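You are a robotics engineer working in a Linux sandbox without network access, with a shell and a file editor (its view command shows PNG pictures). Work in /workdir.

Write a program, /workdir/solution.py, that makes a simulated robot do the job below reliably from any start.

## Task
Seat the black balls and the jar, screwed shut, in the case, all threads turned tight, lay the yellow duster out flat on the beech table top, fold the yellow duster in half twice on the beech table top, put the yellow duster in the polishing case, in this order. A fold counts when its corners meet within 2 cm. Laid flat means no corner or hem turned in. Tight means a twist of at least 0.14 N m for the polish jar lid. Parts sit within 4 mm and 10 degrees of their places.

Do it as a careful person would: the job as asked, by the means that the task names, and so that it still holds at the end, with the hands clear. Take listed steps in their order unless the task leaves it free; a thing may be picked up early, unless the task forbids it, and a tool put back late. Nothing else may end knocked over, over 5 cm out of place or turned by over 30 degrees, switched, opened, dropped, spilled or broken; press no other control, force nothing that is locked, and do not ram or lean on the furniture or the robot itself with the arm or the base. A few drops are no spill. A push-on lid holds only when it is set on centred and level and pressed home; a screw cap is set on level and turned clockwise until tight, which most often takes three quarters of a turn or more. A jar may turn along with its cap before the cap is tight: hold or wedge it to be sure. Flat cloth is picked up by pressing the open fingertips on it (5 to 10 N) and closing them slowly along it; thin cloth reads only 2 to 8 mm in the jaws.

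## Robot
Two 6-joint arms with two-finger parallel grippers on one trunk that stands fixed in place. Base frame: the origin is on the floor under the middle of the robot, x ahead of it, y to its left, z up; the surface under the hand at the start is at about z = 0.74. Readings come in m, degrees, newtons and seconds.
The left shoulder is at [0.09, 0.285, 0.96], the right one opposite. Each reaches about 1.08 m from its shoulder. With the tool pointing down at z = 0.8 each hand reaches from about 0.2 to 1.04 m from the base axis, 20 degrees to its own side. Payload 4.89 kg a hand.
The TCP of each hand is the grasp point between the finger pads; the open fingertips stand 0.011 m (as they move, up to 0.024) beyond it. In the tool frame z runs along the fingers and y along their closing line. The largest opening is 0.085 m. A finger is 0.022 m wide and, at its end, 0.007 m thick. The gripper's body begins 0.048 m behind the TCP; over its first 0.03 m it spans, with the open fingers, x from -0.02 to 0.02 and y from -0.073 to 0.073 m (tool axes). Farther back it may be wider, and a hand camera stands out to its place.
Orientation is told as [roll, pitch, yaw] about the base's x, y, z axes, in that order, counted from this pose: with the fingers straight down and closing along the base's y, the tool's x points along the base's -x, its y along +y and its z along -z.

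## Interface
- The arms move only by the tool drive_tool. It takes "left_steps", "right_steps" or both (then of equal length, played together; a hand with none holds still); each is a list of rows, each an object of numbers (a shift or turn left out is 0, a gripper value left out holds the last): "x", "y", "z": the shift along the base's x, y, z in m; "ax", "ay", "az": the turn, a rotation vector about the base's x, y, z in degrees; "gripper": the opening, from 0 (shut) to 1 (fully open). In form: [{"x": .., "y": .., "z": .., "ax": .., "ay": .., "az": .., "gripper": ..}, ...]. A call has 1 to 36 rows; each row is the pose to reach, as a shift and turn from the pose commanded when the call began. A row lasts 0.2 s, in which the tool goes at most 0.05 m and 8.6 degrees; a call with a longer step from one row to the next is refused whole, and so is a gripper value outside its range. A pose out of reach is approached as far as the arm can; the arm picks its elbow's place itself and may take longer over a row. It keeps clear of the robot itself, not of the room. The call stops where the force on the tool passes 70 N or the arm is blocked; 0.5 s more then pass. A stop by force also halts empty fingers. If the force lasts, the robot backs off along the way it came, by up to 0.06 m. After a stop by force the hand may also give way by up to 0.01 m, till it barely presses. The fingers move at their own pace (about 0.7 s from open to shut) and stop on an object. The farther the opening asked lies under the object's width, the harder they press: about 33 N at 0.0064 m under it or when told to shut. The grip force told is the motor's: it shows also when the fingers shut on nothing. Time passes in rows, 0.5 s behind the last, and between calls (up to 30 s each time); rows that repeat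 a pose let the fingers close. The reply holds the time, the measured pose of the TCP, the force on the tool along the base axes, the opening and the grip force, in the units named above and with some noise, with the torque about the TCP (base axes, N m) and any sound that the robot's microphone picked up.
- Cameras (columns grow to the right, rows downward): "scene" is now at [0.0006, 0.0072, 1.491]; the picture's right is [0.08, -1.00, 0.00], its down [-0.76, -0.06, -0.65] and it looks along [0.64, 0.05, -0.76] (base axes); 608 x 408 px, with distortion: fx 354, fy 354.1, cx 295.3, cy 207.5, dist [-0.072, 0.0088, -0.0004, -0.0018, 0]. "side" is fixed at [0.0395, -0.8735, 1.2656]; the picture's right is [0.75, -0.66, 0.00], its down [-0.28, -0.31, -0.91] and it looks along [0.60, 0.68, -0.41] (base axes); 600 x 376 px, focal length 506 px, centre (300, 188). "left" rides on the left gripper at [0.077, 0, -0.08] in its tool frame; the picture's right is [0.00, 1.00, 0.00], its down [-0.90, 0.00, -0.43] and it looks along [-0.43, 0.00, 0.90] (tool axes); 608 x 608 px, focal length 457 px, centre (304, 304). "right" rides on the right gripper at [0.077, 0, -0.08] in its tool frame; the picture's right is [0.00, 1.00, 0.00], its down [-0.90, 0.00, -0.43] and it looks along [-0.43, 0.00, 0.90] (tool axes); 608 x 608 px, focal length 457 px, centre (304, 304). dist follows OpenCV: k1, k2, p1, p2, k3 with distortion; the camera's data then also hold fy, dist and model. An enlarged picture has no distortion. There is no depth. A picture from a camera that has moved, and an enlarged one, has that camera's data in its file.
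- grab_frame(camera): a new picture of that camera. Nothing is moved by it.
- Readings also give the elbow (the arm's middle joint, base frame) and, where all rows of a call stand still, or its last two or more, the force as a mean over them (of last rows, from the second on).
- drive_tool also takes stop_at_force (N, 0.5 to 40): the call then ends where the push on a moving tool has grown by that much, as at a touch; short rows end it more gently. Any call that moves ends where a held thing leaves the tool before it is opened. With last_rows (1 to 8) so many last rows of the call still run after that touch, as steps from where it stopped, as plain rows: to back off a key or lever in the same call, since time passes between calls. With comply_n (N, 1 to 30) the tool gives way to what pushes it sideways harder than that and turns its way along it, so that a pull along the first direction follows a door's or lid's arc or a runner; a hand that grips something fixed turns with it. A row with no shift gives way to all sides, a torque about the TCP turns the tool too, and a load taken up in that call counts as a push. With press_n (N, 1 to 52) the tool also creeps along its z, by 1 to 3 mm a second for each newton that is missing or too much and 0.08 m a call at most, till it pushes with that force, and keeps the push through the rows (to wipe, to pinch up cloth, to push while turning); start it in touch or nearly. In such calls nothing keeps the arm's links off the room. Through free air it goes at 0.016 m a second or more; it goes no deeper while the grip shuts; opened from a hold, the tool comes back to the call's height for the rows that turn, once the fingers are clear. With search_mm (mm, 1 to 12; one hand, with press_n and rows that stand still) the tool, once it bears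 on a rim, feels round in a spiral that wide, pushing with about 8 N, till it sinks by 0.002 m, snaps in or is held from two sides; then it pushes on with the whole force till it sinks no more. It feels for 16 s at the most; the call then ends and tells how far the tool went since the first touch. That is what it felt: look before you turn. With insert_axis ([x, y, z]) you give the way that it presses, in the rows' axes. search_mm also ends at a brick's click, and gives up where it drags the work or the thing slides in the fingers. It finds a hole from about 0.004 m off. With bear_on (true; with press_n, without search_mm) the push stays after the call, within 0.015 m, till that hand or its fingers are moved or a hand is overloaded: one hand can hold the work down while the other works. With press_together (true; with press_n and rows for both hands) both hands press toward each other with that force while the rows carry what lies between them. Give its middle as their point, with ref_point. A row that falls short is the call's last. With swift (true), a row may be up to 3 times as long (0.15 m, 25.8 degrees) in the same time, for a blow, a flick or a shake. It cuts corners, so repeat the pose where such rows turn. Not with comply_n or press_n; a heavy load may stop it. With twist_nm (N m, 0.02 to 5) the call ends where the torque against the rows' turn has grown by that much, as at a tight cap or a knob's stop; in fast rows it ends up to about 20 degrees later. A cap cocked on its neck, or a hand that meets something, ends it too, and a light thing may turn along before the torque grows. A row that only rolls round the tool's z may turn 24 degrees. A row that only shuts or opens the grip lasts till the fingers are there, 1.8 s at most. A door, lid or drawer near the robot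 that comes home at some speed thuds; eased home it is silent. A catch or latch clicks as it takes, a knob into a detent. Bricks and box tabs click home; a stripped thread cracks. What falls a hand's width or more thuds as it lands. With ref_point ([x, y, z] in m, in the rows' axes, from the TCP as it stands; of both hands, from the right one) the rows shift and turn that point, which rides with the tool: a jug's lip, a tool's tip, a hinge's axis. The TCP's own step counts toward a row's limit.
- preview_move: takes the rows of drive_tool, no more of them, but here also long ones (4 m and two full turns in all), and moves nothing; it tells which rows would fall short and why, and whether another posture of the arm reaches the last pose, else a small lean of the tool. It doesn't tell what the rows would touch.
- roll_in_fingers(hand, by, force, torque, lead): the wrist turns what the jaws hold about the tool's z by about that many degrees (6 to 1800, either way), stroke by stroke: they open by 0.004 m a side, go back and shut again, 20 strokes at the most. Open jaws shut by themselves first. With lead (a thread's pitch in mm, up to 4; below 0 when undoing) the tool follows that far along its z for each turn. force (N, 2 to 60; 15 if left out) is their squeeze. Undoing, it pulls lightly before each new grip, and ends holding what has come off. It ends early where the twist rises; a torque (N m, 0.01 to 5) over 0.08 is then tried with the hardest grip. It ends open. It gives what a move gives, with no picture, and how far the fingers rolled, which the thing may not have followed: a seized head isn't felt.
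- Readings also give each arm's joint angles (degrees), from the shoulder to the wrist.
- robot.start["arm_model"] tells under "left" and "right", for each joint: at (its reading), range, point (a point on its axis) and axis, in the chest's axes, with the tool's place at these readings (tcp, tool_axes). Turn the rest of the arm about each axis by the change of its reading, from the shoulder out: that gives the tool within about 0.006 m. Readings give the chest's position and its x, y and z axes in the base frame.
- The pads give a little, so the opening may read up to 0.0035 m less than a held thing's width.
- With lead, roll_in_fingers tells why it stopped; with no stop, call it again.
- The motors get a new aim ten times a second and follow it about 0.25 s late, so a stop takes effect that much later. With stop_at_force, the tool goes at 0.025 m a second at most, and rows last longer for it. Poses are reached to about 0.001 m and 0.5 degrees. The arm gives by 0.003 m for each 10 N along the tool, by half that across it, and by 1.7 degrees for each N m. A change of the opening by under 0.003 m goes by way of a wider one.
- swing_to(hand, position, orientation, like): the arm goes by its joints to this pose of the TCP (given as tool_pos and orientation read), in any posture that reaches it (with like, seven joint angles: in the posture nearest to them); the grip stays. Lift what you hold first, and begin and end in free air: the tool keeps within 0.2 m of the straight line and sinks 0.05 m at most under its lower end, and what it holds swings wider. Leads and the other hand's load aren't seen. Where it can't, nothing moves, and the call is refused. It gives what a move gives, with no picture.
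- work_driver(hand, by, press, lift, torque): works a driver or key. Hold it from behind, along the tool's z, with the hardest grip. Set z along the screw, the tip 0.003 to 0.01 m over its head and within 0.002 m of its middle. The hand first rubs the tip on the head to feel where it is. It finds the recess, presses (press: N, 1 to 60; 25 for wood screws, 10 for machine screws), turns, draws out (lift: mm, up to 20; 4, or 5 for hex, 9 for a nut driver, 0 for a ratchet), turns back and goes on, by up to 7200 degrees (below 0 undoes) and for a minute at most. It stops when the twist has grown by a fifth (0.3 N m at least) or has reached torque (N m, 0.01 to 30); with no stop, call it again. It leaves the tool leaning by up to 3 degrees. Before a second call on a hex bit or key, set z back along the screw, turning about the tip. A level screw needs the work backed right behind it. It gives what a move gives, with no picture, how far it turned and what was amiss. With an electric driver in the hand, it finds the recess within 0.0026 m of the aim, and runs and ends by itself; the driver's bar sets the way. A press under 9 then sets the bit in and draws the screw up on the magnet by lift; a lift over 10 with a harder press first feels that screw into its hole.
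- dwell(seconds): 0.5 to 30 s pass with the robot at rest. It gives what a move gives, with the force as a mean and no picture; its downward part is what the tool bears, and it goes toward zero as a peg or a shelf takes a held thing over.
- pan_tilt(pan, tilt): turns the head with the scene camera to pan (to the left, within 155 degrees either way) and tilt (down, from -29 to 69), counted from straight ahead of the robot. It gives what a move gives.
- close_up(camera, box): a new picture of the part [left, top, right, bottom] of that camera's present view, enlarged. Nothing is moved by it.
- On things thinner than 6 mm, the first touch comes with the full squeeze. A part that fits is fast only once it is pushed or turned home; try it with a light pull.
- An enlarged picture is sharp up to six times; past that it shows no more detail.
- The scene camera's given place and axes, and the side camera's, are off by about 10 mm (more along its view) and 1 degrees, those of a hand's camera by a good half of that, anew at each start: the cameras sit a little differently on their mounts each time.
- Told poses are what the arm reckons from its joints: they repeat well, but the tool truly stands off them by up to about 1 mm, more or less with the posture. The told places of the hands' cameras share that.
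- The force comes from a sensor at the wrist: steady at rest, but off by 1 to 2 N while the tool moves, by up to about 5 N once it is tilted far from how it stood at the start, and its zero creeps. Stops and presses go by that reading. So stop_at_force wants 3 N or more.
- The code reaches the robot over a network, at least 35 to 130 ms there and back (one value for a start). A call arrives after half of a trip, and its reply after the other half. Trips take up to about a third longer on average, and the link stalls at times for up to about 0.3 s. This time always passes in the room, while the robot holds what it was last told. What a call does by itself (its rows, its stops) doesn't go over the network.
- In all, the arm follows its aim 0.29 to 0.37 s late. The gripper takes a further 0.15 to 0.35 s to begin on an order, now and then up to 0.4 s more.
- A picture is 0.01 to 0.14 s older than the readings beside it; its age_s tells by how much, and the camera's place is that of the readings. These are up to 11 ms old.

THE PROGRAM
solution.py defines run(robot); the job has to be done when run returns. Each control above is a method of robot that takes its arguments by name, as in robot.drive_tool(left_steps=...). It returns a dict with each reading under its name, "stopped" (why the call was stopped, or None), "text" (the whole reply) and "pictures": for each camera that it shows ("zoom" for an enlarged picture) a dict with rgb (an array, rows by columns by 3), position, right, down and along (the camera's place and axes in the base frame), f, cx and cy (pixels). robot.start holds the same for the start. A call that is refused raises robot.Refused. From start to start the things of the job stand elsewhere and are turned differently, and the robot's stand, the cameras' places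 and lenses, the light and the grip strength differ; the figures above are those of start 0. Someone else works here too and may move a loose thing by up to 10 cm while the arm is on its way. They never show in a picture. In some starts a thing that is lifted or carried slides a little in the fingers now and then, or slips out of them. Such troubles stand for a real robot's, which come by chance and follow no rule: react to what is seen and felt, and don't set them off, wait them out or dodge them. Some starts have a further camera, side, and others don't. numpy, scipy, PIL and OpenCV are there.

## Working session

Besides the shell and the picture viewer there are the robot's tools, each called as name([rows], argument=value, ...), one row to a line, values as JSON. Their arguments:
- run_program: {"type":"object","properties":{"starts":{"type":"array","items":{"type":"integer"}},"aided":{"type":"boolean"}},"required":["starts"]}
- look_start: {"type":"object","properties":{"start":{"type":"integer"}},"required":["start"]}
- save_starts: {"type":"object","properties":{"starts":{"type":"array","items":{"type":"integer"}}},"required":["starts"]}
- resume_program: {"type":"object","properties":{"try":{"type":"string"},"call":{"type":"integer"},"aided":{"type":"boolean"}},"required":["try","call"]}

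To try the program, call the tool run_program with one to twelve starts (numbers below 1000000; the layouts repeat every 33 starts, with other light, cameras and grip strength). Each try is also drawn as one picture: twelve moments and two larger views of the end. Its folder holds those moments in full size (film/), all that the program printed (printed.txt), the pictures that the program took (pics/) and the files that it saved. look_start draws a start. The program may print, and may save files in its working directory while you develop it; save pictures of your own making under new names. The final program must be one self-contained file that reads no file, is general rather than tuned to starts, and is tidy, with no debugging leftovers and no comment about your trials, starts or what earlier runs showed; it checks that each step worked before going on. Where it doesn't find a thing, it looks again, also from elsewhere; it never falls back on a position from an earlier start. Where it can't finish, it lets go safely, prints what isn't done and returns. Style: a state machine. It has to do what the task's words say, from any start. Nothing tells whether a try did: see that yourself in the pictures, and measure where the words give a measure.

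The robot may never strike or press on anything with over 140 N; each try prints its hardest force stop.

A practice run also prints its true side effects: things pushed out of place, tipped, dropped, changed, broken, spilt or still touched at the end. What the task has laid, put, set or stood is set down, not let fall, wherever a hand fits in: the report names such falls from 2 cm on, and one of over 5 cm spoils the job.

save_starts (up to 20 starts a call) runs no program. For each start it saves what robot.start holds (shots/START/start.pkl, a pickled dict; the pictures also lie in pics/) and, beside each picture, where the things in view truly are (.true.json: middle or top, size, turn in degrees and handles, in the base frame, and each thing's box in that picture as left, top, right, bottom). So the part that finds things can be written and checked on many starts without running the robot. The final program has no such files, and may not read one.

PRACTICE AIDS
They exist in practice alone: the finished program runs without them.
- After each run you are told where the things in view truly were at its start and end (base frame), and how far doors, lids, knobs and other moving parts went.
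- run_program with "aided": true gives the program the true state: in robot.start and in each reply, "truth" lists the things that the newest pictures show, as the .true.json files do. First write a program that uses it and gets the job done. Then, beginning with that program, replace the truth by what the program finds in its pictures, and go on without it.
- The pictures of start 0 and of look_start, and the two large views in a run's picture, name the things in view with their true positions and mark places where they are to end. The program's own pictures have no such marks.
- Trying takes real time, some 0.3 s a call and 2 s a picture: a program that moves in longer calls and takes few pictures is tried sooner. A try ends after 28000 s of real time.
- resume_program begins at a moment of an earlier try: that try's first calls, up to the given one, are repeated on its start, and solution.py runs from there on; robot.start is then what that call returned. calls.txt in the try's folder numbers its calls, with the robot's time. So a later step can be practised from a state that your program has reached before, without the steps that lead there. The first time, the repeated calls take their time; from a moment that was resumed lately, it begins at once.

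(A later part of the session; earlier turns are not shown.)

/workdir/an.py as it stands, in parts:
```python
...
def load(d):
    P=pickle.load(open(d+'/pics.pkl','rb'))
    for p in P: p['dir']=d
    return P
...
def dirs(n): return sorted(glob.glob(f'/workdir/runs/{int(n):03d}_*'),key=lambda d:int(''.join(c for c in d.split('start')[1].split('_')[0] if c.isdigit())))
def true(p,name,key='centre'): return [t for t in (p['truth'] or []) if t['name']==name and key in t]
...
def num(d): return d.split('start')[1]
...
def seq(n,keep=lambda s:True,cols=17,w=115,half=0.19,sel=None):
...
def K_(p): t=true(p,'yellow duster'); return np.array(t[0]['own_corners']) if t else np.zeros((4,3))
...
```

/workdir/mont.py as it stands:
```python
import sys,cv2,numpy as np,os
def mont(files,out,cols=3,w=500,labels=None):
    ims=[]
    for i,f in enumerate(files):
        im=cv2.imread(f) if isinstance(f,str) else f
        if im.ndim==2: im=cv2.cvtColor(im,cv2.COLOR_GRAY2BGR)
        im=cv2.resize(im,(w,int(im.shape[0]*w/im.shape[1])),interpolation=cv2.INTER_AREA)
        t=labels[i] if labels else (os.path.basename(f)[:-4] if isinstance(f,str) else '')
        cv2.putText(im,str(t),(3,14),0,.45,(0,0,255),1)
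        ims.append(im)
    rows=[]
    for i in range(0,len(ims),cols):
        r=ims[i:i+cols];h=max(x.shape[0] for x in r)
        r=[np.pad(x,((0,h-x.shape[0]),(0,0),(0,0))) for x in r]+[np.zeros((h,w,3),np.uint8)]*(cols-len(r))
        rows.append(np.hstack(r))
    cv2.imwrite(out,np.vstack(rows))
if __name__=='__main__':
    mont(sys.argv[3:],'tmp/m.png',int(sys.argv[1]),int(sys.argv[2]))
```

```bash
cd /workdir && cat src/f_bench.py src/g_parts.py src/dbg.py
```

```text
# ---------------------------------------------------------------- looking about

class Bench:
    """What is known of the table and the case, and the ways to look at them."""

    def __init__(self, rig):
        self.rig = rig
        self.table = self.half = self.case = None
        self.views = []
        self.calibrated = set()

    def find_table(self, attempt):
        rig = self.rig
        views = [View(rig.robot.start["pictures"]["scene"])]
        if attempt:
            for pan in (-50, 50, 0):
                rig.call("pan_tilt", pan=pan, tilt=58 - 8 * attempt)
                views.append(View(rig.call("grab_frame", camera="scene")["pictures"]["scene"]))
        found = find_table(views)
        if found is None:
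            raise Setback("the table is not in sight")
        self.table, self.half = found
        rig.facing = self.table.angle

    def on_table(self, point, margin):
        """The nearest point that lies this far inside the table's edges."""
        limit = self.half - margin
        return self.table.to_base(np.clip(self.table.to_local(point), -limit, limit))

    def calibrate(self, attempt):
        """Finds how each hand camera sits, from the grain of the table seen from five sides."""
        rig = self.rig
        for hand in [hand for hand in HANDS if hand not in self.calibrated]:
            arm = rig.arms[hand]
            way = heading(bearing(self.table.origin - arm.base[:2]) + 15 * (0, 1, -1)[attempt % 3])
            spot = above(self.on_table(arm.base[:2] + (0.55 + 0.04 * attempt) * way, 0.14), 0.0)
            out = arm.azimuth(spot)
            shots = []
            for turn, reach, lean in ((0, 0.36, (0, 0)), (-75, 0.28, (0, 12)), (0, 0.27, (-15, 0)),
                                      (10, 0.30, (14, 0)), (75, 0.28, (0, -12))):
                view = rig.look(hand, spot, reach, out + turn, Frame((0, 0), out).to_base(lean))
                shots.append((view.picture, rig.pose(hand)))
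            mount = find_mount(shots, spot)
            if mount is None:
                raise Setback(f"the {hand} camera's pictures do not agree")
            rig.mounts[hand] = mount
            self.calibrated.add(hand)

    def nearer_hand(self, point):
        return min(HANDS, key=lambda hand: distance(self.rig.arms[hand].base[:2], point[:2]))

    def overview(self, point, reach=0.5, hand=None, turn=0.0):
        hand = hand or self.nearer_hand(point)
        self.rig.park(OTHER[hand])
        return self.rig.look(hand, above(point, 0.0), reach, self.rig.arms[hand].azimuth(point) + turn)

    def survey(self, attempt=0):
        """Takes pictures of the whole table top, and finds its edges and the case in them."""
        spots = np.array([[-0.4, 0.55], [-0.4, -0.05], [-0.4, -0.6]]) + 0.15 * heading(120 * attempt) * (attempt > 0)
        self.views = [self.overview(spot, 0.55) for spot in self.table.to_base(spots * self.half)]
        self.table, self.half = find_table(self.views) or (self.table, self.half)
        case = next(filter(None, (find_case(view, self.table) for view in self.views[::-1])), None)
        if case is None:
            raise Setback("the case is not in sight")
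        self.case = case

    def search_views(self):
        """Yields views of the table: those at hand, then new ones, then closer ones from other sides."""
        yield from self.views[::-1]
        self.survey()
        yield from self.views[::-1]
        for along, depth in itertools.product(np.linspace(-0.8, 0.8, 5), (-0.55, 0.4)):
            yield self.overview(self.table.to_base(self.half * (depth, along)), 0.36, turn=60 * np.sign(depth))

    def see_case(self, hand=None, turn=0.0):
        """Measures the case anew; returns a close view of its seats."""
        for _ in range(2):
            view = self.overview(self.case.to_base(POCKET_AT - (0.015, 0)), 0.26, hand, turn)
            case, clarity = fit_case(view, self.case)
            DBG.log("case", case.origin, case.angle, clarity); DBG.pics[-1]["tag"] = "case"  #DBG
            if clarity > 0.33:
                self.case = case
                return view
            self.survey()
        raise Setback("the case's rims do not show")


# ---------------------------------------------------------------- balls, jar and lid

Grasp = namedtuple("Grasp", "hand yaw seat_yaw pitch offset room")
STROKE, TIGHT = 40, 0.28


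class Packer:
    """Seats the balls and the jar in the case and screws the lid on."""

    def __init__(self, bench):
        self.bench, self.rig = bench, bench.rig

    def seats(self, part):
        return self.bench.case.to_base(SOCKETS_AT if part is BALL else [POCKET_AT])

    def free_seats(self, view, part):
        return [seat for seat in self.seats(part)
                if all(distance(place, seat) > 0.003 for place in find_marks(view, part, seat, 0.04, part.seated))]

    def loose(self, view, part, centre, half):
        """The places, as (x, y, height of the foot), of such parts that are not in their seats."""
        bench, places = self.bench, []
        for seen in find_marks(view, part, centre, half):
            pixel = view.project(above(seen, part.mark))
            local = bench.case.to_local(view.ground(pixel, CASE_HEIGHT + part.mark))
            if (abs(local - TRAY_AT) < TRAY_HALF).all():
                foot = CASE_FLOOR
            elif (abs(local) < CASE_HALF).all():
                foot = CASE_HEIGHT
            else:
                foot = REST_LIFT if part is BALL and on_rest(view, seen) else 0.0
            place = view.ground(pixel, foot + part.mark)
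            in_seat = cdist([view.ground(pixel, part.seated + part.mark)], self.seats(part)).min() < 0.003
            if not in_seat and distance(bench.on_table(place, 0.0), place) < 0.01:
                places.append(np.r_[place, foot])
        return places

    def find(self, part):
        """A loose part's place, with a close view of it."""
        bench = self.bench
        for wide in bench.search_views():
            for rough in self.loose(wide, part, wide.ground(wide.centre), 0.5):
                view = bench.overview(rough, 0.26)
                DBG.pics[-1]["tag"] = "find " + part.name  #DBG
                places = self.loose(view, part, rough, 0.14)
                if places:
                    return places[0], view
        raise Setback(f"no loose {part.name} is in sight")

    @staticmethod
    def holding(part, place, yaw, pitch, offset=0.0):
        """The pose in which the fingers hold a part whose foot is at this place."""
        tips = above(place[:2] + offset * heading(yaw), place[2] + part.tips + FINGER_HALF_WIDTH * np.sin(np.radians(pitch)))
        return pose_with(UP * tip_length(part.width), tips, yaw, pitch * heading(yaw))

    def room_around(self, part, place, view):
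        """A function that tells how far points lie from whatever stands beside a part."""
        case = self.bench.case
        plan = Plan(view, place, 0.1, 0.001, place[2] + 0.006)
        body = np.vstack([above(ring(place, part.width * 0.58 + 0.004), place[2] + rise) for rise in (0, part.height)])
        others = plan.seen & ((abs(plan.red - 0.05) > 0.18) | (abs(plan.yellow - 0.02) > 0.22)) & (plan.red > -0.5)
        others &= ~plan.inside(hull(view.ground(view.project(body), place[2] + 0.006)))
        others = ndimage.binary_opening(others | (plan.red < -0.5) & (place[2] != REST_LIFT), iterations=2)
        if place[2] + part.tips < CASE_HEIGHT:
            tray = plan.inside(case.to_base(TRAY_AT + rectangle(TRAY_HALF)))
            others |= plan.inside(case.to_base(rectangle(CASE_HALF))) & ~tray
        room = (ndimage.distance_transform_edt(~others) - ndimage.distance_transform_edt(others)) * plan.scale
        return lambda points: plan.at(room, points)

    def plan_grasp(self, part, place, seat, view):
        """The grasp that has room for the fingers and reaches both the part and its seat with the least pitch."""
        room, case = self.room_around(part, place, view), self.bench.case
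        fingers = np.array([(x, side * (part.width / 2 + y)) for x in np.linspace(-1, 1, 5) * FINGER_HALF_WIDTH
                            for y in (0.002, 0.008, 0.014, 0.02) for side in (1, -1)])
        corner, step = (jar_corner(view, place[:2], place[2]), 60) if part is JAR else (case.angle, 15)
        choices = []
        for (hand, arm), angle in itertools.product(self.rig.arms.items(), range(0, 360, step)):
            turn = wrap(corner + angle - arm.azimuth(place))
            yaw, seat_yaw = arm.azimuth(place) + turn, arm.azimuth(seat) + wrap(case.angle - arm.azimuth(seat), 60)
            stations = [(place, yaw)] + [(seat, seat_yaw + swing * (part is LID)) for swing in (-STROKE, STROKE)]
            pitch = next((pitch for pitch in range(0, 31, 2) if all(
                arm.spare(raised(self.holding(part, *station, pitch), rise)) >= 0
                for station in stations for rise in (0, 0.06))), None)
            if pitch is not None:
                for offset in (0.0, 0.0065, -0.0065) if part is BALL else (0.0,):
                    clear = room(Frame(place[:2], yaw).to_base(fingers + (offset, 0))).min()
                    cost = pitch / 10 + abs(turn) / 120 + distance(arm.base[:2], seat[:2]) + 220 * abs(offset)
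                    choices.append((cost - 200 * min(clear, 0.015) + 5 * (clear <= 0),
                                    Grasp(hand, yaw, seat_yaw, pitch, offset, clear)))
        if not choices:
            raise Setback(f"the {part.name} is out of reach")
        return min(choices)[1]

    def pick(self, part, seat):
        """Closes a hand on a loose part; returns the grasp and the part's place."""
        rig = self.rig
        place, view = self.find(part)
        grasp = self.plan_grasp(part, place, seat, view)
        hand = grasp.hand
        DBG.log("grasp", part.name, place, *grasp)  #DBG
        rig.travel(hand, raised(self.holding(part, place, grasp.yaw, grasp.pitch), 0.06), width=part.width + 0.016)
        places = self.loose(rig.view(hand), part, place, 0.06)
        DBG.pics[-1]["tag"] = "hover " + part.name; DBG.log("hover", *places)  #DBG
        if not places or distance(places[0], place) > 0.004:
            raise Setback(f"the {part.name} is no longer where it was seen")
        pose = self.holding(part, places[0], grasp.yaw, grasp.pitch, grasp.offset)
        rig.move(hand, raised(pose, 0.03), pace=0.02)
        if rig.follow({hand: [pose]}, pace=0.004, stop_at_force=5):
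            if rig.pose(hand)[2] > pose[2] + 0.004:
                raise Setback(f"the fingers met something beside the {part.name}")
            rig.move(hand, raised(rig.pose(hand), 0.001))
        rig.grip([hand], part.width + 0.006, part.width, 0, 0)
        self.check_hold(hand, part)
        return grasp, places[0]

    def check_hold(self, hand, part):
        if not -0.0045 < self.rig.width(hand) - part.width < 0.003:
            raise Setback(f"the {part.name} is not held as it should be")

    def carry(self, part, grasp, place, goal):
        """Takes a held part from its place to another, gently and low over what lies on the way."""
        rig, case = self.rig, self.bench.case
        tall = [(socket, BALL_RADIUS, BALL.seated + BALL.height) for socket in case.to_base(SOCKETS_AT)]
        if part is not JAR:
            jars = [jar for view in self.bench.views for jar in self.loose(view, JAR, case.origin, 0.35)]
            tall += [(jar[:2], 0.025, JAR_HEIGHT + CASE_FLOOR) for jar in jars + [case.to_base(POCKET_AT)]]
        points = np.linspace(place[:2], goal[:2], int(distance(place[:2], goal[:2]) / 0.015) + 2)
        yaws = np.linspace(rig.pose(grasp.hand)[3], grasp.seat_yaw, len(points))
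        feet = [0.007 + max([CASE_HEIGHT] + [height for centre, radius, height in tall
                                             if distance(point, centre) < radius + part.width / 2 + 0.035])
                for point in points]
        way = [self.holding(part, np.r_[point, foot], yaw, grasp.pitch, grasp.offset)
               for point, foot, yaw in [*zip(points, feet, yaws), (goal[:2], goal[2], grasp.seat_yaw)]]
        rig.move(grasp.hand, *way, pace=0.016)
        self.check_hold(grasp.hand, part)

    def bring(self, part, seat, rim):
        """Picks a part up and holds it just over its seat's rim; one that has slid is set aside instead."""
        goal = np.r_[seat, rim + 0.005]
        grasp, place = self.pick(part, goal)
        before = self.rig.view(grasp.hand)
        DBG.pics[-1]["tag"] = "held " + part.name  #DBG
        self.carry(part, grasp, place, goal)
        slide = slide_between(before, self.rig.view(grasp.hand), above(ring(place, part.radius + 0.002), place[2] + part.mark))
        DBG.pics[-1]["tag"] = "brought " + part.name  #DBG
        if slide > 4.5 and part is not BALL:
            self.set_aside(part, grasp, seat)
            raise Setback(f"the {part.name} slid in the fingers")
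        return grasp

    def set_aside(self, part, grasp, seat):
        """Stands a part in the tray, where it can be gripped anew."""
        self.carry(part, grasp, seat, np.r_[self.bench.case.to_base(TRAY_AT + (0.03, 0)), CASE_FLOOR + 0.015])
        self.rig.touch(grasp.hand, 0.025)
        self.leave(grasp.hand, part)

    def leave(self, hand, part):
        rig = self.rig
        rig.grip([hand], part.width + 0.004, part.width + 0.014)
        rig.move(hand, raised(rig.pose(hand), 0.04), pace=0.02)

    def seat_balls(self):
        """Seats one ball; tells whether both were in already."""
        free = self.free_seats(self.bench.see_case(), BALL)
        if free:
            hand = self.bring(BALL, free[0], CASE_HEIGHT).hand
            self.rig.touch(hand, 0.016)
            self.leave(hand, BALL)
        return not free

    def seat_jar(self):
        """Seats the jar; tells whether it was in already."""
        rig = self.rig
        free = self.free_seats(self.bench.see_case(), JAR)
        if not free:
            return True
        grasp = self.bring(JAR, free[0], CASE_HEIGHT)
        hand, home = grasp.hand, self.holding(JAR, np.r_[free[0], JAR.seated], grasp.seat_yaw, grasp.pitch)
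        rig.touch(hand, 0.025, force=12)
        DBG.log("jar over home", rig.pose(hand)[:3] - home[:3])  #DBG
        if rig.pose(hand)[2] > home[2] + 0.006:
            rig.call("drive_tool", **{hand + "_steps": [{"z": 0.0}] * 4}, press_n=12, search_mm=4, insert_axis=[0, 0, -1])
            DBG.log("jar over home", rig.pose(hand)[:3] - home[:3])  #DBG
        if rig.pose(hand)[2] > home[2] + 0.008:
            self.set_aside(JAR, grasp, place_of(TIP, rig.pose(hand)))
            raise Setback("the jar does not enter its pocket")
        self.leave(hand, JAR)
        return False

    def swing(self, grasp, seat, turn, **options):
        """Swings the hand round the jar's axis until it is turned this far from its middle posture."""
        yaws = np.linspace(self.rig.pose(grasp.hand)[3], grasp.seat_yaw + turn, 15)[1:]
        way = [self.holding(LID, np.r_[seat, LID.seated + 0.001], yaw, grasp.pitch) for yaw in yaws]
        return self.rig.follow({grasp.hand: way}, **options)

    def stroke(self, grasp, seat, sense):
        """Grips the lid anew and turns it, clockwise for a sense of -1; tells how far, and if it came to a stop."""
        rig, hand = self.rig, grasp.hand
        rig.grip([hand], LID.width + 0.012)
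        self.swing(grasp, seat, -sense * STROKE)
        rig.grip([hand], LID.width, 0)
        self.check_hold(hand, LID)
        start = rig.pose(hand)[3]
        stopped = self.swing(grasp, seat, sense * STROKE, press_n=6, insert_axis=[0, 0, -1], twist_nm=0.3 + 0.12 * sense)
        return abs(rig.pose(hand)[3] - start), bool(stopped)

    def tighten(self, grasp, seat):
        """Turns the lid on slowly, pressing so that the case stays put; tells whether the twist came to be tight."""
        lever = above(seat, LID.seated) - self.rig.pose(grasp.hand)[:3]
        rows = [{"az": -max(row, 0.0)} for row in range(-8, 19)]
        stopped = self.rig.call("drive_tool", **{grasp.hand + "_steps": rows}, ref_point=lever.tolist(),
                                press_n=16, insert_axis=[0, 0, -1], twist_nm=TIGHT)["stopped"]
        return "torque" in (stopped or "")

    def screw_lid(self):
        """Sets the lid on the jar, which the pocket keeps from turning, and screws it tight."""
        rig = self.rig
        view = self.bench.see_case()
        seat, on_jar = self.seats(LID)[0], not self.free_seats(view, LID)
        if on_jar:
            place = np.r_[seat, LID.seated]
            grasp = self.plan_grasp(LID, place, place, view)
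            rig.travel(grasp.hand, self.holding(LID, place, grasp.seat_yaw, grasp.pitch), 0.14, width=LID.width + 0.02)
        else:
            grasp = self.bring(LID, seat, JAR.seated + JAR_HEIGHT)
            rig.touch(grasp.hand, 0.014, force=8)
        turned = 0.0
        for _ in range(10):
            turn, stopped = self.stroke(grasp, seat, -1)
            turned += turn
            DBG.log("turned", turned, stopped)  #DBG
            if stopped and self.tighten(grasp, seat):
                break
        else:
            raise Setback("the lid does not come tight")
        if turned < 150 and not on_jar:
            for _ in range(int(turned / (2 * STROKE)) + 2):
                self.stroke(grasp, seat, 1)
            raise Setback("the lid came to a stop too early")
        DBG.hook(self, grasp, seat)  #DBG
        self.leave(grasp.hand, LID)
        return not self.free_seats(self.bench.see_case(), LID)

class _Dbg:
    def __init__(s):
        import time
        s.time=time; s.t0=time.time(); s.n=0; s.pics=[]; s.f=None; s.rig=None; s.tag=''; s.snaps={}; s.on=False
    def log(s,*a):
        if not s.on: return
        if s.f is None: s.f=open('log.txt','w')
        def f(x):
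            if isinstance(x,np.ndarray): return str(np.round(x.astype(float),4).tolist())
            if isinstance(x,(float,np.floating)): return '%.4f'%x
            return str(x)
        s.f.write('#%d t%s '%(s.n,s.rig.readings['time'] if s.rig else 0)+' '.join(f(x) for x in a)+'\n'); s.f.flush()
    def call(s,rig,name,args,reply):
        s.rig=rig; s.n+=1; s.on=True
        if name in('grab_frame','close_up'):
            for c,p in reply['pictures'].items():
                q=dict(p); q['rgb']=cv2.imencode('.png',p['rgb'])[1]
                cam=args['camera']
                s.pics.append(dict(n=s.n,tag=s.tag,cam=cam,pic=q,pose=rig.pose(cam) if cam in HANDS else None,mount=rig.mounts[cam].copy() if cam in HANDS else None,truth=reply.get('truth'),t=rig.readings['time']))
            s.log('  .',name,args,'pic',len(s.pics)-1)
        else:
            hs=[h for h in HANDS if h+'_steps' in args or args.get('hand')==h]
            s.log('  .',name,{k:(len(v) if 'steps' in k else v) for k,v in args.items()},*[x for h in hs for x in (h[0],np.round(rig.pose(h),4)[:3],np.round(rig.pose(h)[3:],1),'w',rig.width(h),'g',rig.readings[h+'_grip_force'],'F',rig.force(h),'Tz',rig.readings[h+'_ft_torque'][2])],'|'.join(l for l in reply['text'].split('\n') if not l.startswith(('time','left_','right_','chest','head','left joints','right joints')))[:330])
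    def hook(s,*a): pass
    def truth(s,name,key='centre'):
        return [t for t in (s.rig.readings.get('truth') or []) if t['name']==name and key in t]
    def cloth(s,tag):
        for t in s.truth('yellow duster'): s.log('TRUE',tag,t['own_corners'],'open',t['lies_open'],'top',t['top_z'],{k:v for k,v in t.items() if k not in('own_corners','lies_open','top_z','name','centre','corners','box')})
    def snap(s,f):
        b=f.bench; fr=lambda x:x and (x.origin.tolist(),x.angle)
        s.snaps[s.n]=dict(table=fr(b.table),half=b.half.tolist(),case=fr(b.case),site=fr(f.site),place=None if f.place is None else f.place.tolist(),mounts={h:m.tolist() for h,m in b.rig.mounts.items()},model=b.rig.readings['arm_model'])
    def save(s):
        import pickle
        s.log('real seconds',s.time.time()-s.t0,'cpu',s.time.process_time())
        pickle.dump(s.pics,open('pics.pkl','wb')); pickle.dump(s.snaps,open('snaps.pkl','wb'))
DBG=_Dbg()
_K={0: [0.62, 0.368, 0.743, 0.08], 1: [0.674, 0.459, 0.743, 0.08], 2: [0.786, 0.46, 0.793, 0.13], 3: [0.77, 0.311, 0.843, 0.03], 4: [0.774, 0.408, 0.793, 0.08], 5: [0.658, 0.503, 0.793, 0.13], 6: [0.647, 0.259, 0.693, -0.02], 7: [0.69, 0.392, 0.743, 0.03], 8: [0.831, 0.384, 0.843, 0.03], 9: [0.693, 0.479, 0.743, 0.08], 10: [0.912, -0.26, 0.688, -0.504], 11: [0.645, 0.368, 0.743, 0.03], 12: [0.776, 0.351, 0.793, 0.03], 13: [0.79, 0.256, 0.893, -0.12], 14: [0.801, 0.355, 0.843, 0.08], 15: [0.78, 0.345, 0.793, -0.02], 16: [0.67, 0.233, 0.743, -0.07], 17: [0.577, 0.387, 0.643, 0.03], 18: [0.696, 0.377, 0.843, 0.03], 19: [0.682, 0.378, 0.743, 0.03], 20: [0.851, 0.407, 0.893, 0.13], 21: [0.577, 0.402, 0.693, 0.08], 22: [0.745, 0.397, 0.793, 0.08], 23: [0.611, 0.491, 0.743, 0.18], 24: [0.85, 0.206, 0.893, -0.12], 25: [0.857, 0.317, 0.893, -0.02], 26: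 [0.657, 0.451, 0.793, 0.13], 27: [0.666, 0.38, 0.743, 0.13], 28: [0.823, 0.329, 0.843, 0.03], 29: [0.717, 0.453, 0.743, 0.13], 30: [0.717, 0.471, 0.743, 0.13], 31: [0.896, 0.485, 0.943, 0.13], 32: [0.694, 0.302, 0.743, -0.07]}
def WHICH(robot):
    T=robot.start['truth']; q=[t['centre'][:2] for t in T if t['name']=='yellow duster'][0]+[(t.get('centre') or t['top'])[:2] for t in T if t['name']=='beech table top'][0]
    return min(_K,key=lambda k:distance(_K[k],q))
def RESTORE(robot,sn):
    robot.start.setdefault('arm_model',sn['model'])
    r=robot.dwell(seconds=0.5)
    for k,v in r.items(): robot.start.setdefault(k,v)
    rig=Rig(robot); DBG.rig=rig; DBG.on=True; b=Bench(rig); f=Folder(b)
    b.table=Frame(*sn['table']); b.half=np.array(sn['half']); b.case=Frame(*sn['case']); rig.facing=b.table.angle
    f.site=sn['site'] and Frame(*sn['site']); f.place=sn['place'] and np.array(sn['place'])
    rig.mounts={h:np.array(m) for h,m in sn['mounts'].items()}; b.calibrated=set(HANDS)
    return rig,b,f
DBG.seen={}; DBG.flips={}
def _note(**k): DBG.seen.update(k); DBG.log('NOTE',*[x for a,b in k.items() for x in (a,np.array(b) if isinstance(b,list) else b)])
DBG.note=_note
```

```bash
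cd /workdir && cat an.py tmp/r.sh mock.py tmp/d.py; ls runs | tail -20; nproc; df -h /workdir | tail -1
```

```text
import sys,pickle,glob,json,os
sys.path.insert(0,'/workdir')
from lib import *
from mont import mont
def load(d):
    P=pickle.load(open(d+'/pics.pkl','rb'))
    for p in P: p['dir']=d
    return P
def view(p):
    q=dict(p['pic']);q['rgb']=cv2.imdecode(q['rgb'],1)
    return View(q) if p['pose'] is None else View.of_hand(q,p['pose'],p['mount'])
def dirs(n): return sorted(glob.glob(f'/workdir/runs/{int(n):03d}_*'),key=lambda d:int(''.join(c for c in d.split('start')[1].split('_')[0] if c.isdigit())))
def true(p,name,key='centre'): return [t for t in (p['truth'] or []) if t['name']==name and key in t]
def top(p,half=0.22,mark=True):
    v=view(p);c=v.ground([304,226]);s=find_duster(v,c)
    if s: c=s.centre
    pl=Plan(v,c,half,0.001,0.002);im=pl.rgb[...,::-1].copy()
    if mark:
        for t in true(p,'yellow duster'):
            for k in t['own_corners']: cv2.circle(im,tuple(map(int,pl.to_cells(v.ground(v.project(np.array(k)),0.002)))),3,(255,0,0),-1)
        for k in p.get('picks',[]): cv2.circle(im,tuple(map(int,pl.to_cells(k))),9,(0,0,255),2)
    return np.ascontiguousarray(im.transpose(1,0,2)[::-1,::-1])
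def states(n,cols=6,w=160,sel=None):
    ims=[];lab=[]
    for d in dirs(n):
        s=d.split('start')[1]
        if sel and s not in sel: continue
        P=[p for p in load(d) if p['tag']=='duster']
        r=[top(p) for p in P];l=[f"{s} #{p['n']}" for p in P]
        k=-len(r)%cols;ims+=r+[np.zeros((10,10,3),'u1')]*k;lab+=l+['']*k
    return ims,lab
def num(d): return d.split('start')[1]
def gaps(K):
    D=cdist(K,K)*1000; return round(min(max(D[0,1],D[2,3]),max(D[0,3],D[1,2]))),round(D.max())
def steps(n,keep=lambda s:True,cols=12,w=150,half=0.2,sel=None):
    ims=[];lab=[]
    for d in dirs(n):
        if not os.path.exists(d+'/pics.pkl') or sel and int(num(d)) not in sel: continue
        P=[p for p in load(d) if 'step' in p and keep(p['step'])]
        r=[top(p,half) for p in P];l=[]
        for p in P:
            t=true(p,'yellow duster'); l.append(f"{num(d)} {p['step']} "+(f"{t[0]['lies_open']} "+('' if p['step'][0]=='s' else str(gaps(t[0]['own_corners'])[t[0]['lies_open']<.38])) if t else ''))
        k=-len(r)%cols;ims+=r+[np.zeros((10,10,3),'u1')]*k;lab+=l+['']*k
    mont(ims,'tmp/m.png',cols,w,lab)
def seq(n,keep=lambda s:True,cols=17,w=115,half=0.19,sel=None):
    ims=[];lab=[]
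    for d in dirs(n):
        if not os.path.exists(d+'/pics.pkl') or sel and int(num(d)) not in sel: continue
        P=[p for p in load(d) if p['tag']=='duster' and keep(p)]
        r=[top(p,half) for p in P];l=[]
        for i,p in enumerate(P):
            op=p.get('op','')
            l.append((num(d)+' ' if i==0 else '')+(p.get('variant','pair')+'f'*bool(p.get('flips'))+'s'*('stretch' in p) if op=='pair' else op)+'!'*('setback' in p)+'L'*(min(p.get('widths2',[1]))<.0007))
        k=-len(r)%cols;ims+=r+[np.zeros((10,10,3),'u1')]*k;lab+=l+['']*k
    mont(ims,'tmp/m.png',cols,w,lab)
def K_(p): t=true(p,'yellow duster'); return np.array(t[0]['own_corners']) if t else np.zeros((4,3))
def shape_(p): v=view(p); return find_duster(v,v.ground([304,226]))
D=$(ls -d runs/* | tail -1); export D
grep -h "TRUE\|plan\| C \|SETB\|NOTE" $D/log.txt | cut -c1-230; grep -A1 "'press_n': 9" $D/log.txt | grep -v press_n | grep -o " w [0-9.]*" | tr -d '\n'; C=${C:-6} W=${W:-260} python3 - < tmp/show.py
import pickle,numpy as np,sys
from scipy.spatial.transform import Rotation as R
class Mock:
    """kinematic stand-in: catches coding errors only"""
    class Refused(Exception): pass
    def __init__(s,n):
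        s.start=pickle.load(open(f'/workdir/shots/{n}/start.pkl','rb')); s.r={k:v for k,v in s.start.items() if k!='pictures'}
    def rep(s): return dict(s.r,stopped=None,text='')
    def dwell(s,seconds): s.r['time']+=seconds+.5; return s.rep()
    def grab_frame(s,camera): return dict(pictures={camera:s.start['pictures'][camera]},text='')
    def drive_tool(s,**k):
        import json; json.dumps(k)
        for h in('left','right'):
            rows=k.get(h+'_steps')
            if not rows: continue
            A=np.array([[r.get(c,0) for c in('x','y','z','ax','ay','az')] for r in [{}]+rows]); n=len(rows); assert n<=36
            assert np.linalg.norm(np.diff(A[:,:3],axis=0),axis=1).max()<.05
            Q=R.from_rotvec(A[:,3:],degrees=True); assert np.degrees((Q[1:]*Q[:-1].inv()).magnitude()).max()<8.6
            s.r[h+'_tool_pos']=list(s.r[h+'_tool_pos']+A[-1,:3]); s.r[h+'_orientation']=list((Q[-1]*R.from_euler('xyz',s.r[h+'_orientation'],degrees=True)).as_euler('xyz',degrees=True))
            if 'gripper' in rows[-1]: s.r[h+'_width']=max(.002,rows[-1]['gripper']*.085)
        s.r['time']+=.2*n+.7
        return s.rep()
from an import *
from mock import Mock
import time
exec(open('exp/e14.py').read().split('def run')[0]); P0=dict(P)
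for s,tb,cs in((0,((.743,.08),0),(.713,-.235)),(31,((.943,.13),0),(.913,-.185)),(10,((.688,-.504),-45),(.444,-.705)),(17,((.643,.03),0),(.613,-.285))):
    rig=Rig(Mock(s));b=Bench(rig);f=Folder(b);b.table=Frame(*tb);b.half=np.array([.287,.595]);b.case=Frame(cs,tb[1]);rig.facing=tb[1]
    f.site=f.choose_site();f.place=f.site.origin;C=f.site.to_base(rectangle(.146));print(s,f.site.origin,f.site.angle)
    t=time.time()
    for v in 'HX':
      P.update(P0);P.update(V[v]);o=[]
      for k in range(4):
        c=np.roll(C,k,0);tips=[Tip(x,unit(f.place-x),90,1) for x in c[:2]]
        for sense in(-1,1):
            r=f.hang_plan(tips,sense,False)
            o.append(r and (round(r.cost,1).item(),*[round(1000*distance(*[place_of(TIP,q[i]) for q in r.routes.values()])) for i in(0,1,-1)]))
        f.lay_out(tips)
      print(v,o)
    f.draw_out(tips[0]); f.smooth(C[0],unit(f.place-C[0]),.06)
    for half in((.146,.146),(.146,.073),(.073,.146)):
        C=f.site.to_base(rectangle(np.array(half)));print(half,[(q[0] and round(q[0].cost,1).item(),q[1].round().tolist()) for c in (np.roll(C,k,0) for k in range(4)) if distance(c[0],c[1])<1.4*distance(c[1],c[2]) for q in [f.fold_plan(c)]])
        if half[0]>.1: f.fold(Shape(resampled(C,.001)))
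    tray=b.case.to_base(TRAY_AT); w=-b.case.axes[1]; G=Frame(tray-0.22*w,bearing(w))
    f.slide(Frame(f.place,f.spine),G); f.drag_in(G,(.073,.073))
    print(time.time()-t)
018_start44
018_start78
019_start78
020_start78
021_start78
022_start0
022_start1
022_start11
022_start12
022_start15
022_start17
022_start19
022_start2
022_start4
022_start6
022_start7
022_start9
023_start78
024_start78
025_start78
2
/dev/vda        252G  5.6G   76G   7% /
```

```bash
cd /workdir
python3 - <<'E'
from an import *
seq(22)
for d in dirs(22):
    P=[p for p in load(d) if p['tag']=='duster']
    o=[]
    for a,b in zip(P,P[1:]):
        if a.get('op') in('pair','smooth'):
            K=K_(b); s=np.linalg.norm(K-np.roll(K,1,0),axis=1).min()
            o.append('%s%s:%d'%(a.get('variant','~'),'f'*bool(a.get('flips')),s*1000))
    print(num(d),' '.join(o))
print(true(P[-1],'yellow duster'))
E
```

```text
0 E:161 X:157 Y:268 ~:274 G:274 ~:275 H:259 ~:275 S:276 ~:275
1 Y:132 S:247 ~:276 H:273 ~:280 Ff:245 ~:244 E:261 ~:261 X:261 ~:267 G:288 ~:281
2 E:189 H:187 G:199 Sf:263 ~:259 Y:253 ~:261 X:64 E:173 H:163 G:241 ~:229 S:277 ~:278
4 G:241 H:275 ~:281 X:279 ~:289 E:282 S:274 F:260 ~:262 Y:266 G:260 H:255 ~:260 X:253 ~:260
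6 F:120 H:107 X:82 E:261 ~:260 G:281 ~:281 Sf:284 ~:286
7 F:144 H:120 S:260 ~:276 Y:270 ~:281 X:276 ~:287 Ef:281 ~:288
9 E:135 H:166 Sf:150 X:239 ~:277 Y:231 ~:276 G:250 ~:274 Ff:270 ~:282
11 E:92 Sf:146 X:156 H:245 ~:266 F:252 ~:262 G:241 ~:244 Y:248 ~:246 E:250 ~:251 Sf:257 ~:271
12 H:138 Y:251 ~:242 S:236 ~:253 G:245 ~:249 X:248 ~:249 F:246 ~:250 Ef:256 ~:269 H:260 ~:287
15 X:182 Y:198 E:237 H:231 S:239 G:95 F:79 X:264 ~:272 Y:272 ~:277
17 X:77 Y:55 S:47 H:268 ~:283 E:265 ~:261 Ff:267 ~:288
19 G:207 X:256 ~:276 E:274 ~:285 F:254 ~:263 S:277 ~:279
[{'name': 'yellow duster', 'centre': [0.678, -0.277, 0.752], 'corners': [[0.591, -0.215, 0.746], [0.628, -0.358, 0.745], [0.75, -0.302, 0.758], [0.738, -0.203, 0.749]], 'top_z': 0.778, 'own_corners': [[0.727, -0.195, 0.757], [0.738, -0.203, 0.749], [0.745, -0.225, 0.754], [0.744, -0.23, 0.746]], 'lies_open': 0.23}]
```

View /workdir/tmp/m.png

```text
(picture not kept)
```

```bash
cd /workdir && cat tmp/show.py; grep -h "TRUE\|NOTE" runs/024_start78/log.txt | cut -c1-200; D=runs/024_start78 C=6 W=250 python3 - < tmp/show.py; grep -v "  \. " runs/022_start19/log.txt | grep -v TRUE | head -50 | cut -c1-160
```

```text
from an import *
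import os
P=load(os.environ['D']);ims=[];lab=[]
for p in P:
    if p['tag']=='duster': ims.append(top(p,0.19))
    elif p['tag'] in('pinched','laid'): ims.append(cv2.imdecode(p['pic']['rgb'],1)[300:,150:458,::-1].copy())
    elif p['tag'].startswith('side'):
        v=view(p);t=true(p,'yellow duster')
        if not t: continue
        u=v.project(np.array(t[0]['centre']));ims.append(cv2.resize(cv2.getRectSubPix(v.rgb[...,::-1].copy(),(150,150),tuple(map(float,u))),(300,300)))
    else: continue
    lab.append(f"{p['n']} {p['tag']}")
mont(ims,'tmp/m.png',int(os.environ.get('C',5)),int(os.environ.get('W',300)),lab)
#3 t419.0 TRUE seen [[0.846, 0.146, 0.741], [0.836, 0.146, 0.754], [0.551, 0.144, 0.75], [0.552, 0.143, 0.749]] open 0.4900 top 0.7570 {}
#12 t438.1 TRUE seen [[0.843, 0.147, 0.741], [0.832, 0.146, 0.754], [0.549, 0.14, 0.744], [0.549, 0.138, 0.743]] open 0.4900 top 0.7570 {}
#16 t450.6 NOTE dz -0.0003
#18 t451.5 TRUE  [[0.843, 0.147, 0.741], [0.832, 0.146, 0.754], [0.549, 0.14, 0.744], [0.549, 0.138, 0.743]] open 0.4900 top 0.7570 {}
#20 t453.5 TRUE  [[0.843, 0.146, 0.741], [0.832, 0.146, 0.754], [0.554, 0.134, 0.745], [0.554, 0.13, 0.745]] open 0.4700 top 0.7640 {}
#22 t456.2 TRUE  [[0.843, 0.146, 0.741], [0.832, 0.146, 0.754], [0.553, 0.137, 0.749], [0.554, 0.133, 0.748]] open 0.4700 top 0.7620 {}
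#22 t456.2 NOTE w 0.0020
#27 t464.1 TRUE  [[0.842, 0.152, 0.741], [0.831, 0.151, 0.755], [0.837, 0.127, 0.786], [0.828, 0.126, 0.78]] open 0.2500 top 0.7860 {}
#37 t481.9 TRUE seen [[0.868, 0.156, 0.741], [0.865, 0.157, 0.747], [0.881, 0.158, 0.749], [0.87, 0.158, 0.749]] open 0.2600 top 0.7650 {}
#37 t481.9 NOTE op slide
#47 t506.9 TRUE seen [[0.664, 0.05, 0.741], [0.662, 0.047, 0.747], [0.664, 0.063, 0.749], [0.661, 0.052, 0.748]] open 0.2700 top 0.7600 {}
#58 t542.2 TRUE seen [[0.669, 0.046, 0.741], [0.666, 0.044, 0.745], [0.667, 0.061, 0.748], [0.663, 0.05, 0.747]] open 0.2600 top 0.7620 {}
#61 t548.5 NOTE dz -0.0006
#63 t549.3 TRUE  [[0.669, 0.046, 0.741], [0.666, 0.044, 0.745], [0.667, 0.061, 0.748], [0.663, 0.05, 0.747]] open 0.2600 top 0.7620 {}
#65 t551.3 TRUE  [[0.667, 0.06, 0.741], [0.665, 0.058, 0.745], [0.666, 0.075, 0.749], [0.661, 0.065, 0.747]] open 0.2600 top 0.7660 {}
#67 t554.0 TRUE  [[0.666, 0.063, 0.741], [0.664, 0.061, 0.745], [0.664, 0.077, 0.748], [0.66, 0.066, 0.747]] open 0.2600 top 0.7630 {}
#67 t554.0 NOTE w 0.0028
#71 t560.2 TRUE  [[0.664, -0.207, 0.746], [0.662, -0.207, 0.749], [0.662, -0.2, 0.752], [0.659, -0.209, 0.75]] open 0.2600 top 0.7640 {}
#83 t573.8 TRUE seen [[0.664, -0.207, 0.746], [0.662, -0.207, 0.749], [0.662, -0.2, 0.752], [0.659, -0.209, 0.75]] open 0.2600 top 0.7640 {}
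#15 t20.2 mount [0.0078, 0.0046, -0.0017, 0.0076, 0.0039, 0.0072] 994 0.1378
#30 t43.3 mount [0.0003, 0.0028, -0.0077, -0.0017, -0.0001, 0.0142] 940 0.1313
#41 t65.5 case [0.7124, -0.2858] -0.3180 0.6008
#44 t70.6 case [0.7133, -0.2839] -0.3881 0.6139
#47 t74.9 grasp ball [0.5323, -0.2603, 0.0] right -0.3881 -0.3881 0 0.0000 0.0310
#49 t77.6 hover [0.5322, -0.2602, 0.0]
#55 t89.3 slide [0.0, 0.0] 0.8128
#61 t97.2 case [0.7134, -0.2841] -0.3229 0.6013
#67 t104.7 grasp ball [0.4778, -0.4208, 0.0] right 14.6771 -0.3229 0 0.0000 0.0133
#69 t108.0 hover [0.4782, -0.4208, 0.0]
#75 t121.0 slide [0.0, 0.0] 0.8168
#81 t129.1 case [0.7137, -0.2837] -0.4484 0.5840
#84 t131.9 case [0.7131, -0.2841] -0.2353 0.6180
#87 t136.2 grasp jar [0.5569, -0.1026, 0.0] right 29.0000 -0.2353 0 0.0000 0.0369
#89 t138.9 hover [0.557, -0.103, 0.0]
#95 t151.1 slide [1.0, -17.0] 0.9295
#99 t158.8 SETBACK the jar slid in the fingers
#99 t158.8 NOTE setback the jar slid in the fingers
#104 t164.1 case [0.7132, -0.284] -0.4071 0.6059
#121 t190.1 case [0.7125, -0.285] -0.3311 0.5973
#124 t195.0 grasp jar [0.7091, -0.2835, 0.005] right 0.0000 -0.3311 0 0.0000 0.1073
#126 t197.4 hover [0.7091, -0.2838, 0.005]
#131 t207.7 SETBACK stopped in row 10 (right hand): the held thing left the tool; the commanded pose is now the measured one
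#131 t207.7 NOTE setback stopped in row 10 (right hand): the held thing left the tool; the commanded pose is now the measured one
#136 t213.8 case [0.7132, -0.285] -0.1643 0.4760
#153 t238.3 case [0.7131, -0.2851] -0.3447 0.6001
#184 t299.9 SETBACK no loose jar is in sight
#184 t299.9 NOTE setback no loose jar is in sight
#188 t308.6 case [0.7133, -0.2841] -0.2647 0.6286
#199 t328.7 case [0.7126, -0.2855] -0.3551 0.6013
#230 t390.5 SETBACK no loose jar is in sight
#230 t390.5 NOTE setback no loose jar is in sight
#234 t398.6 case [0.7135, -0.285] -0.2533 0.5044
#245 t417.8 case [0.7131, -0.2856] -0.2892 0.5979
#276 t479.7 SETBACK no loose jar is in sight
#276 t479.7 NOTE setback no loose jar is in sight
#280 t487.4 case [0.7152, -0.2849] -0.2578 0.2114
#291 t506.0 case [0.7131, -0.2852] -0.3677 0.5985
#294 t510.8 case [0.7132, -0.2838] -0.3631 0.6371
#305 t529.8 case [0.7123, -0.2859] -0.3635 0.6077
#336 t590.8 SETBACK no loose jar is in sight
#336 t590.8 NOTE setback no loose jar is in sight
#340 t598.7 case [0.7134, -0.2846] -0.2842 0.5286
#343 t603.4 grasp lid [0.5589, -0.4741, 0.0] right -15.2842 -0.2842 0 0.0000 0.0375
#345 t605.7 hover [0.5583, -0.4739, 0.0]
#351 t617.8 slide [0.0, -2.0] 0.9301
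#355 t626.5 SETBACK the lid is not held as it should be
#355 t626.5 NOTE setback the lid is not held as it should be
#360 t633.4 case [0.7134, -0.2844] -0.2934 0.6236
#374 t655.6 case [0.7126, -0.285] -0.3305 0.6008
```

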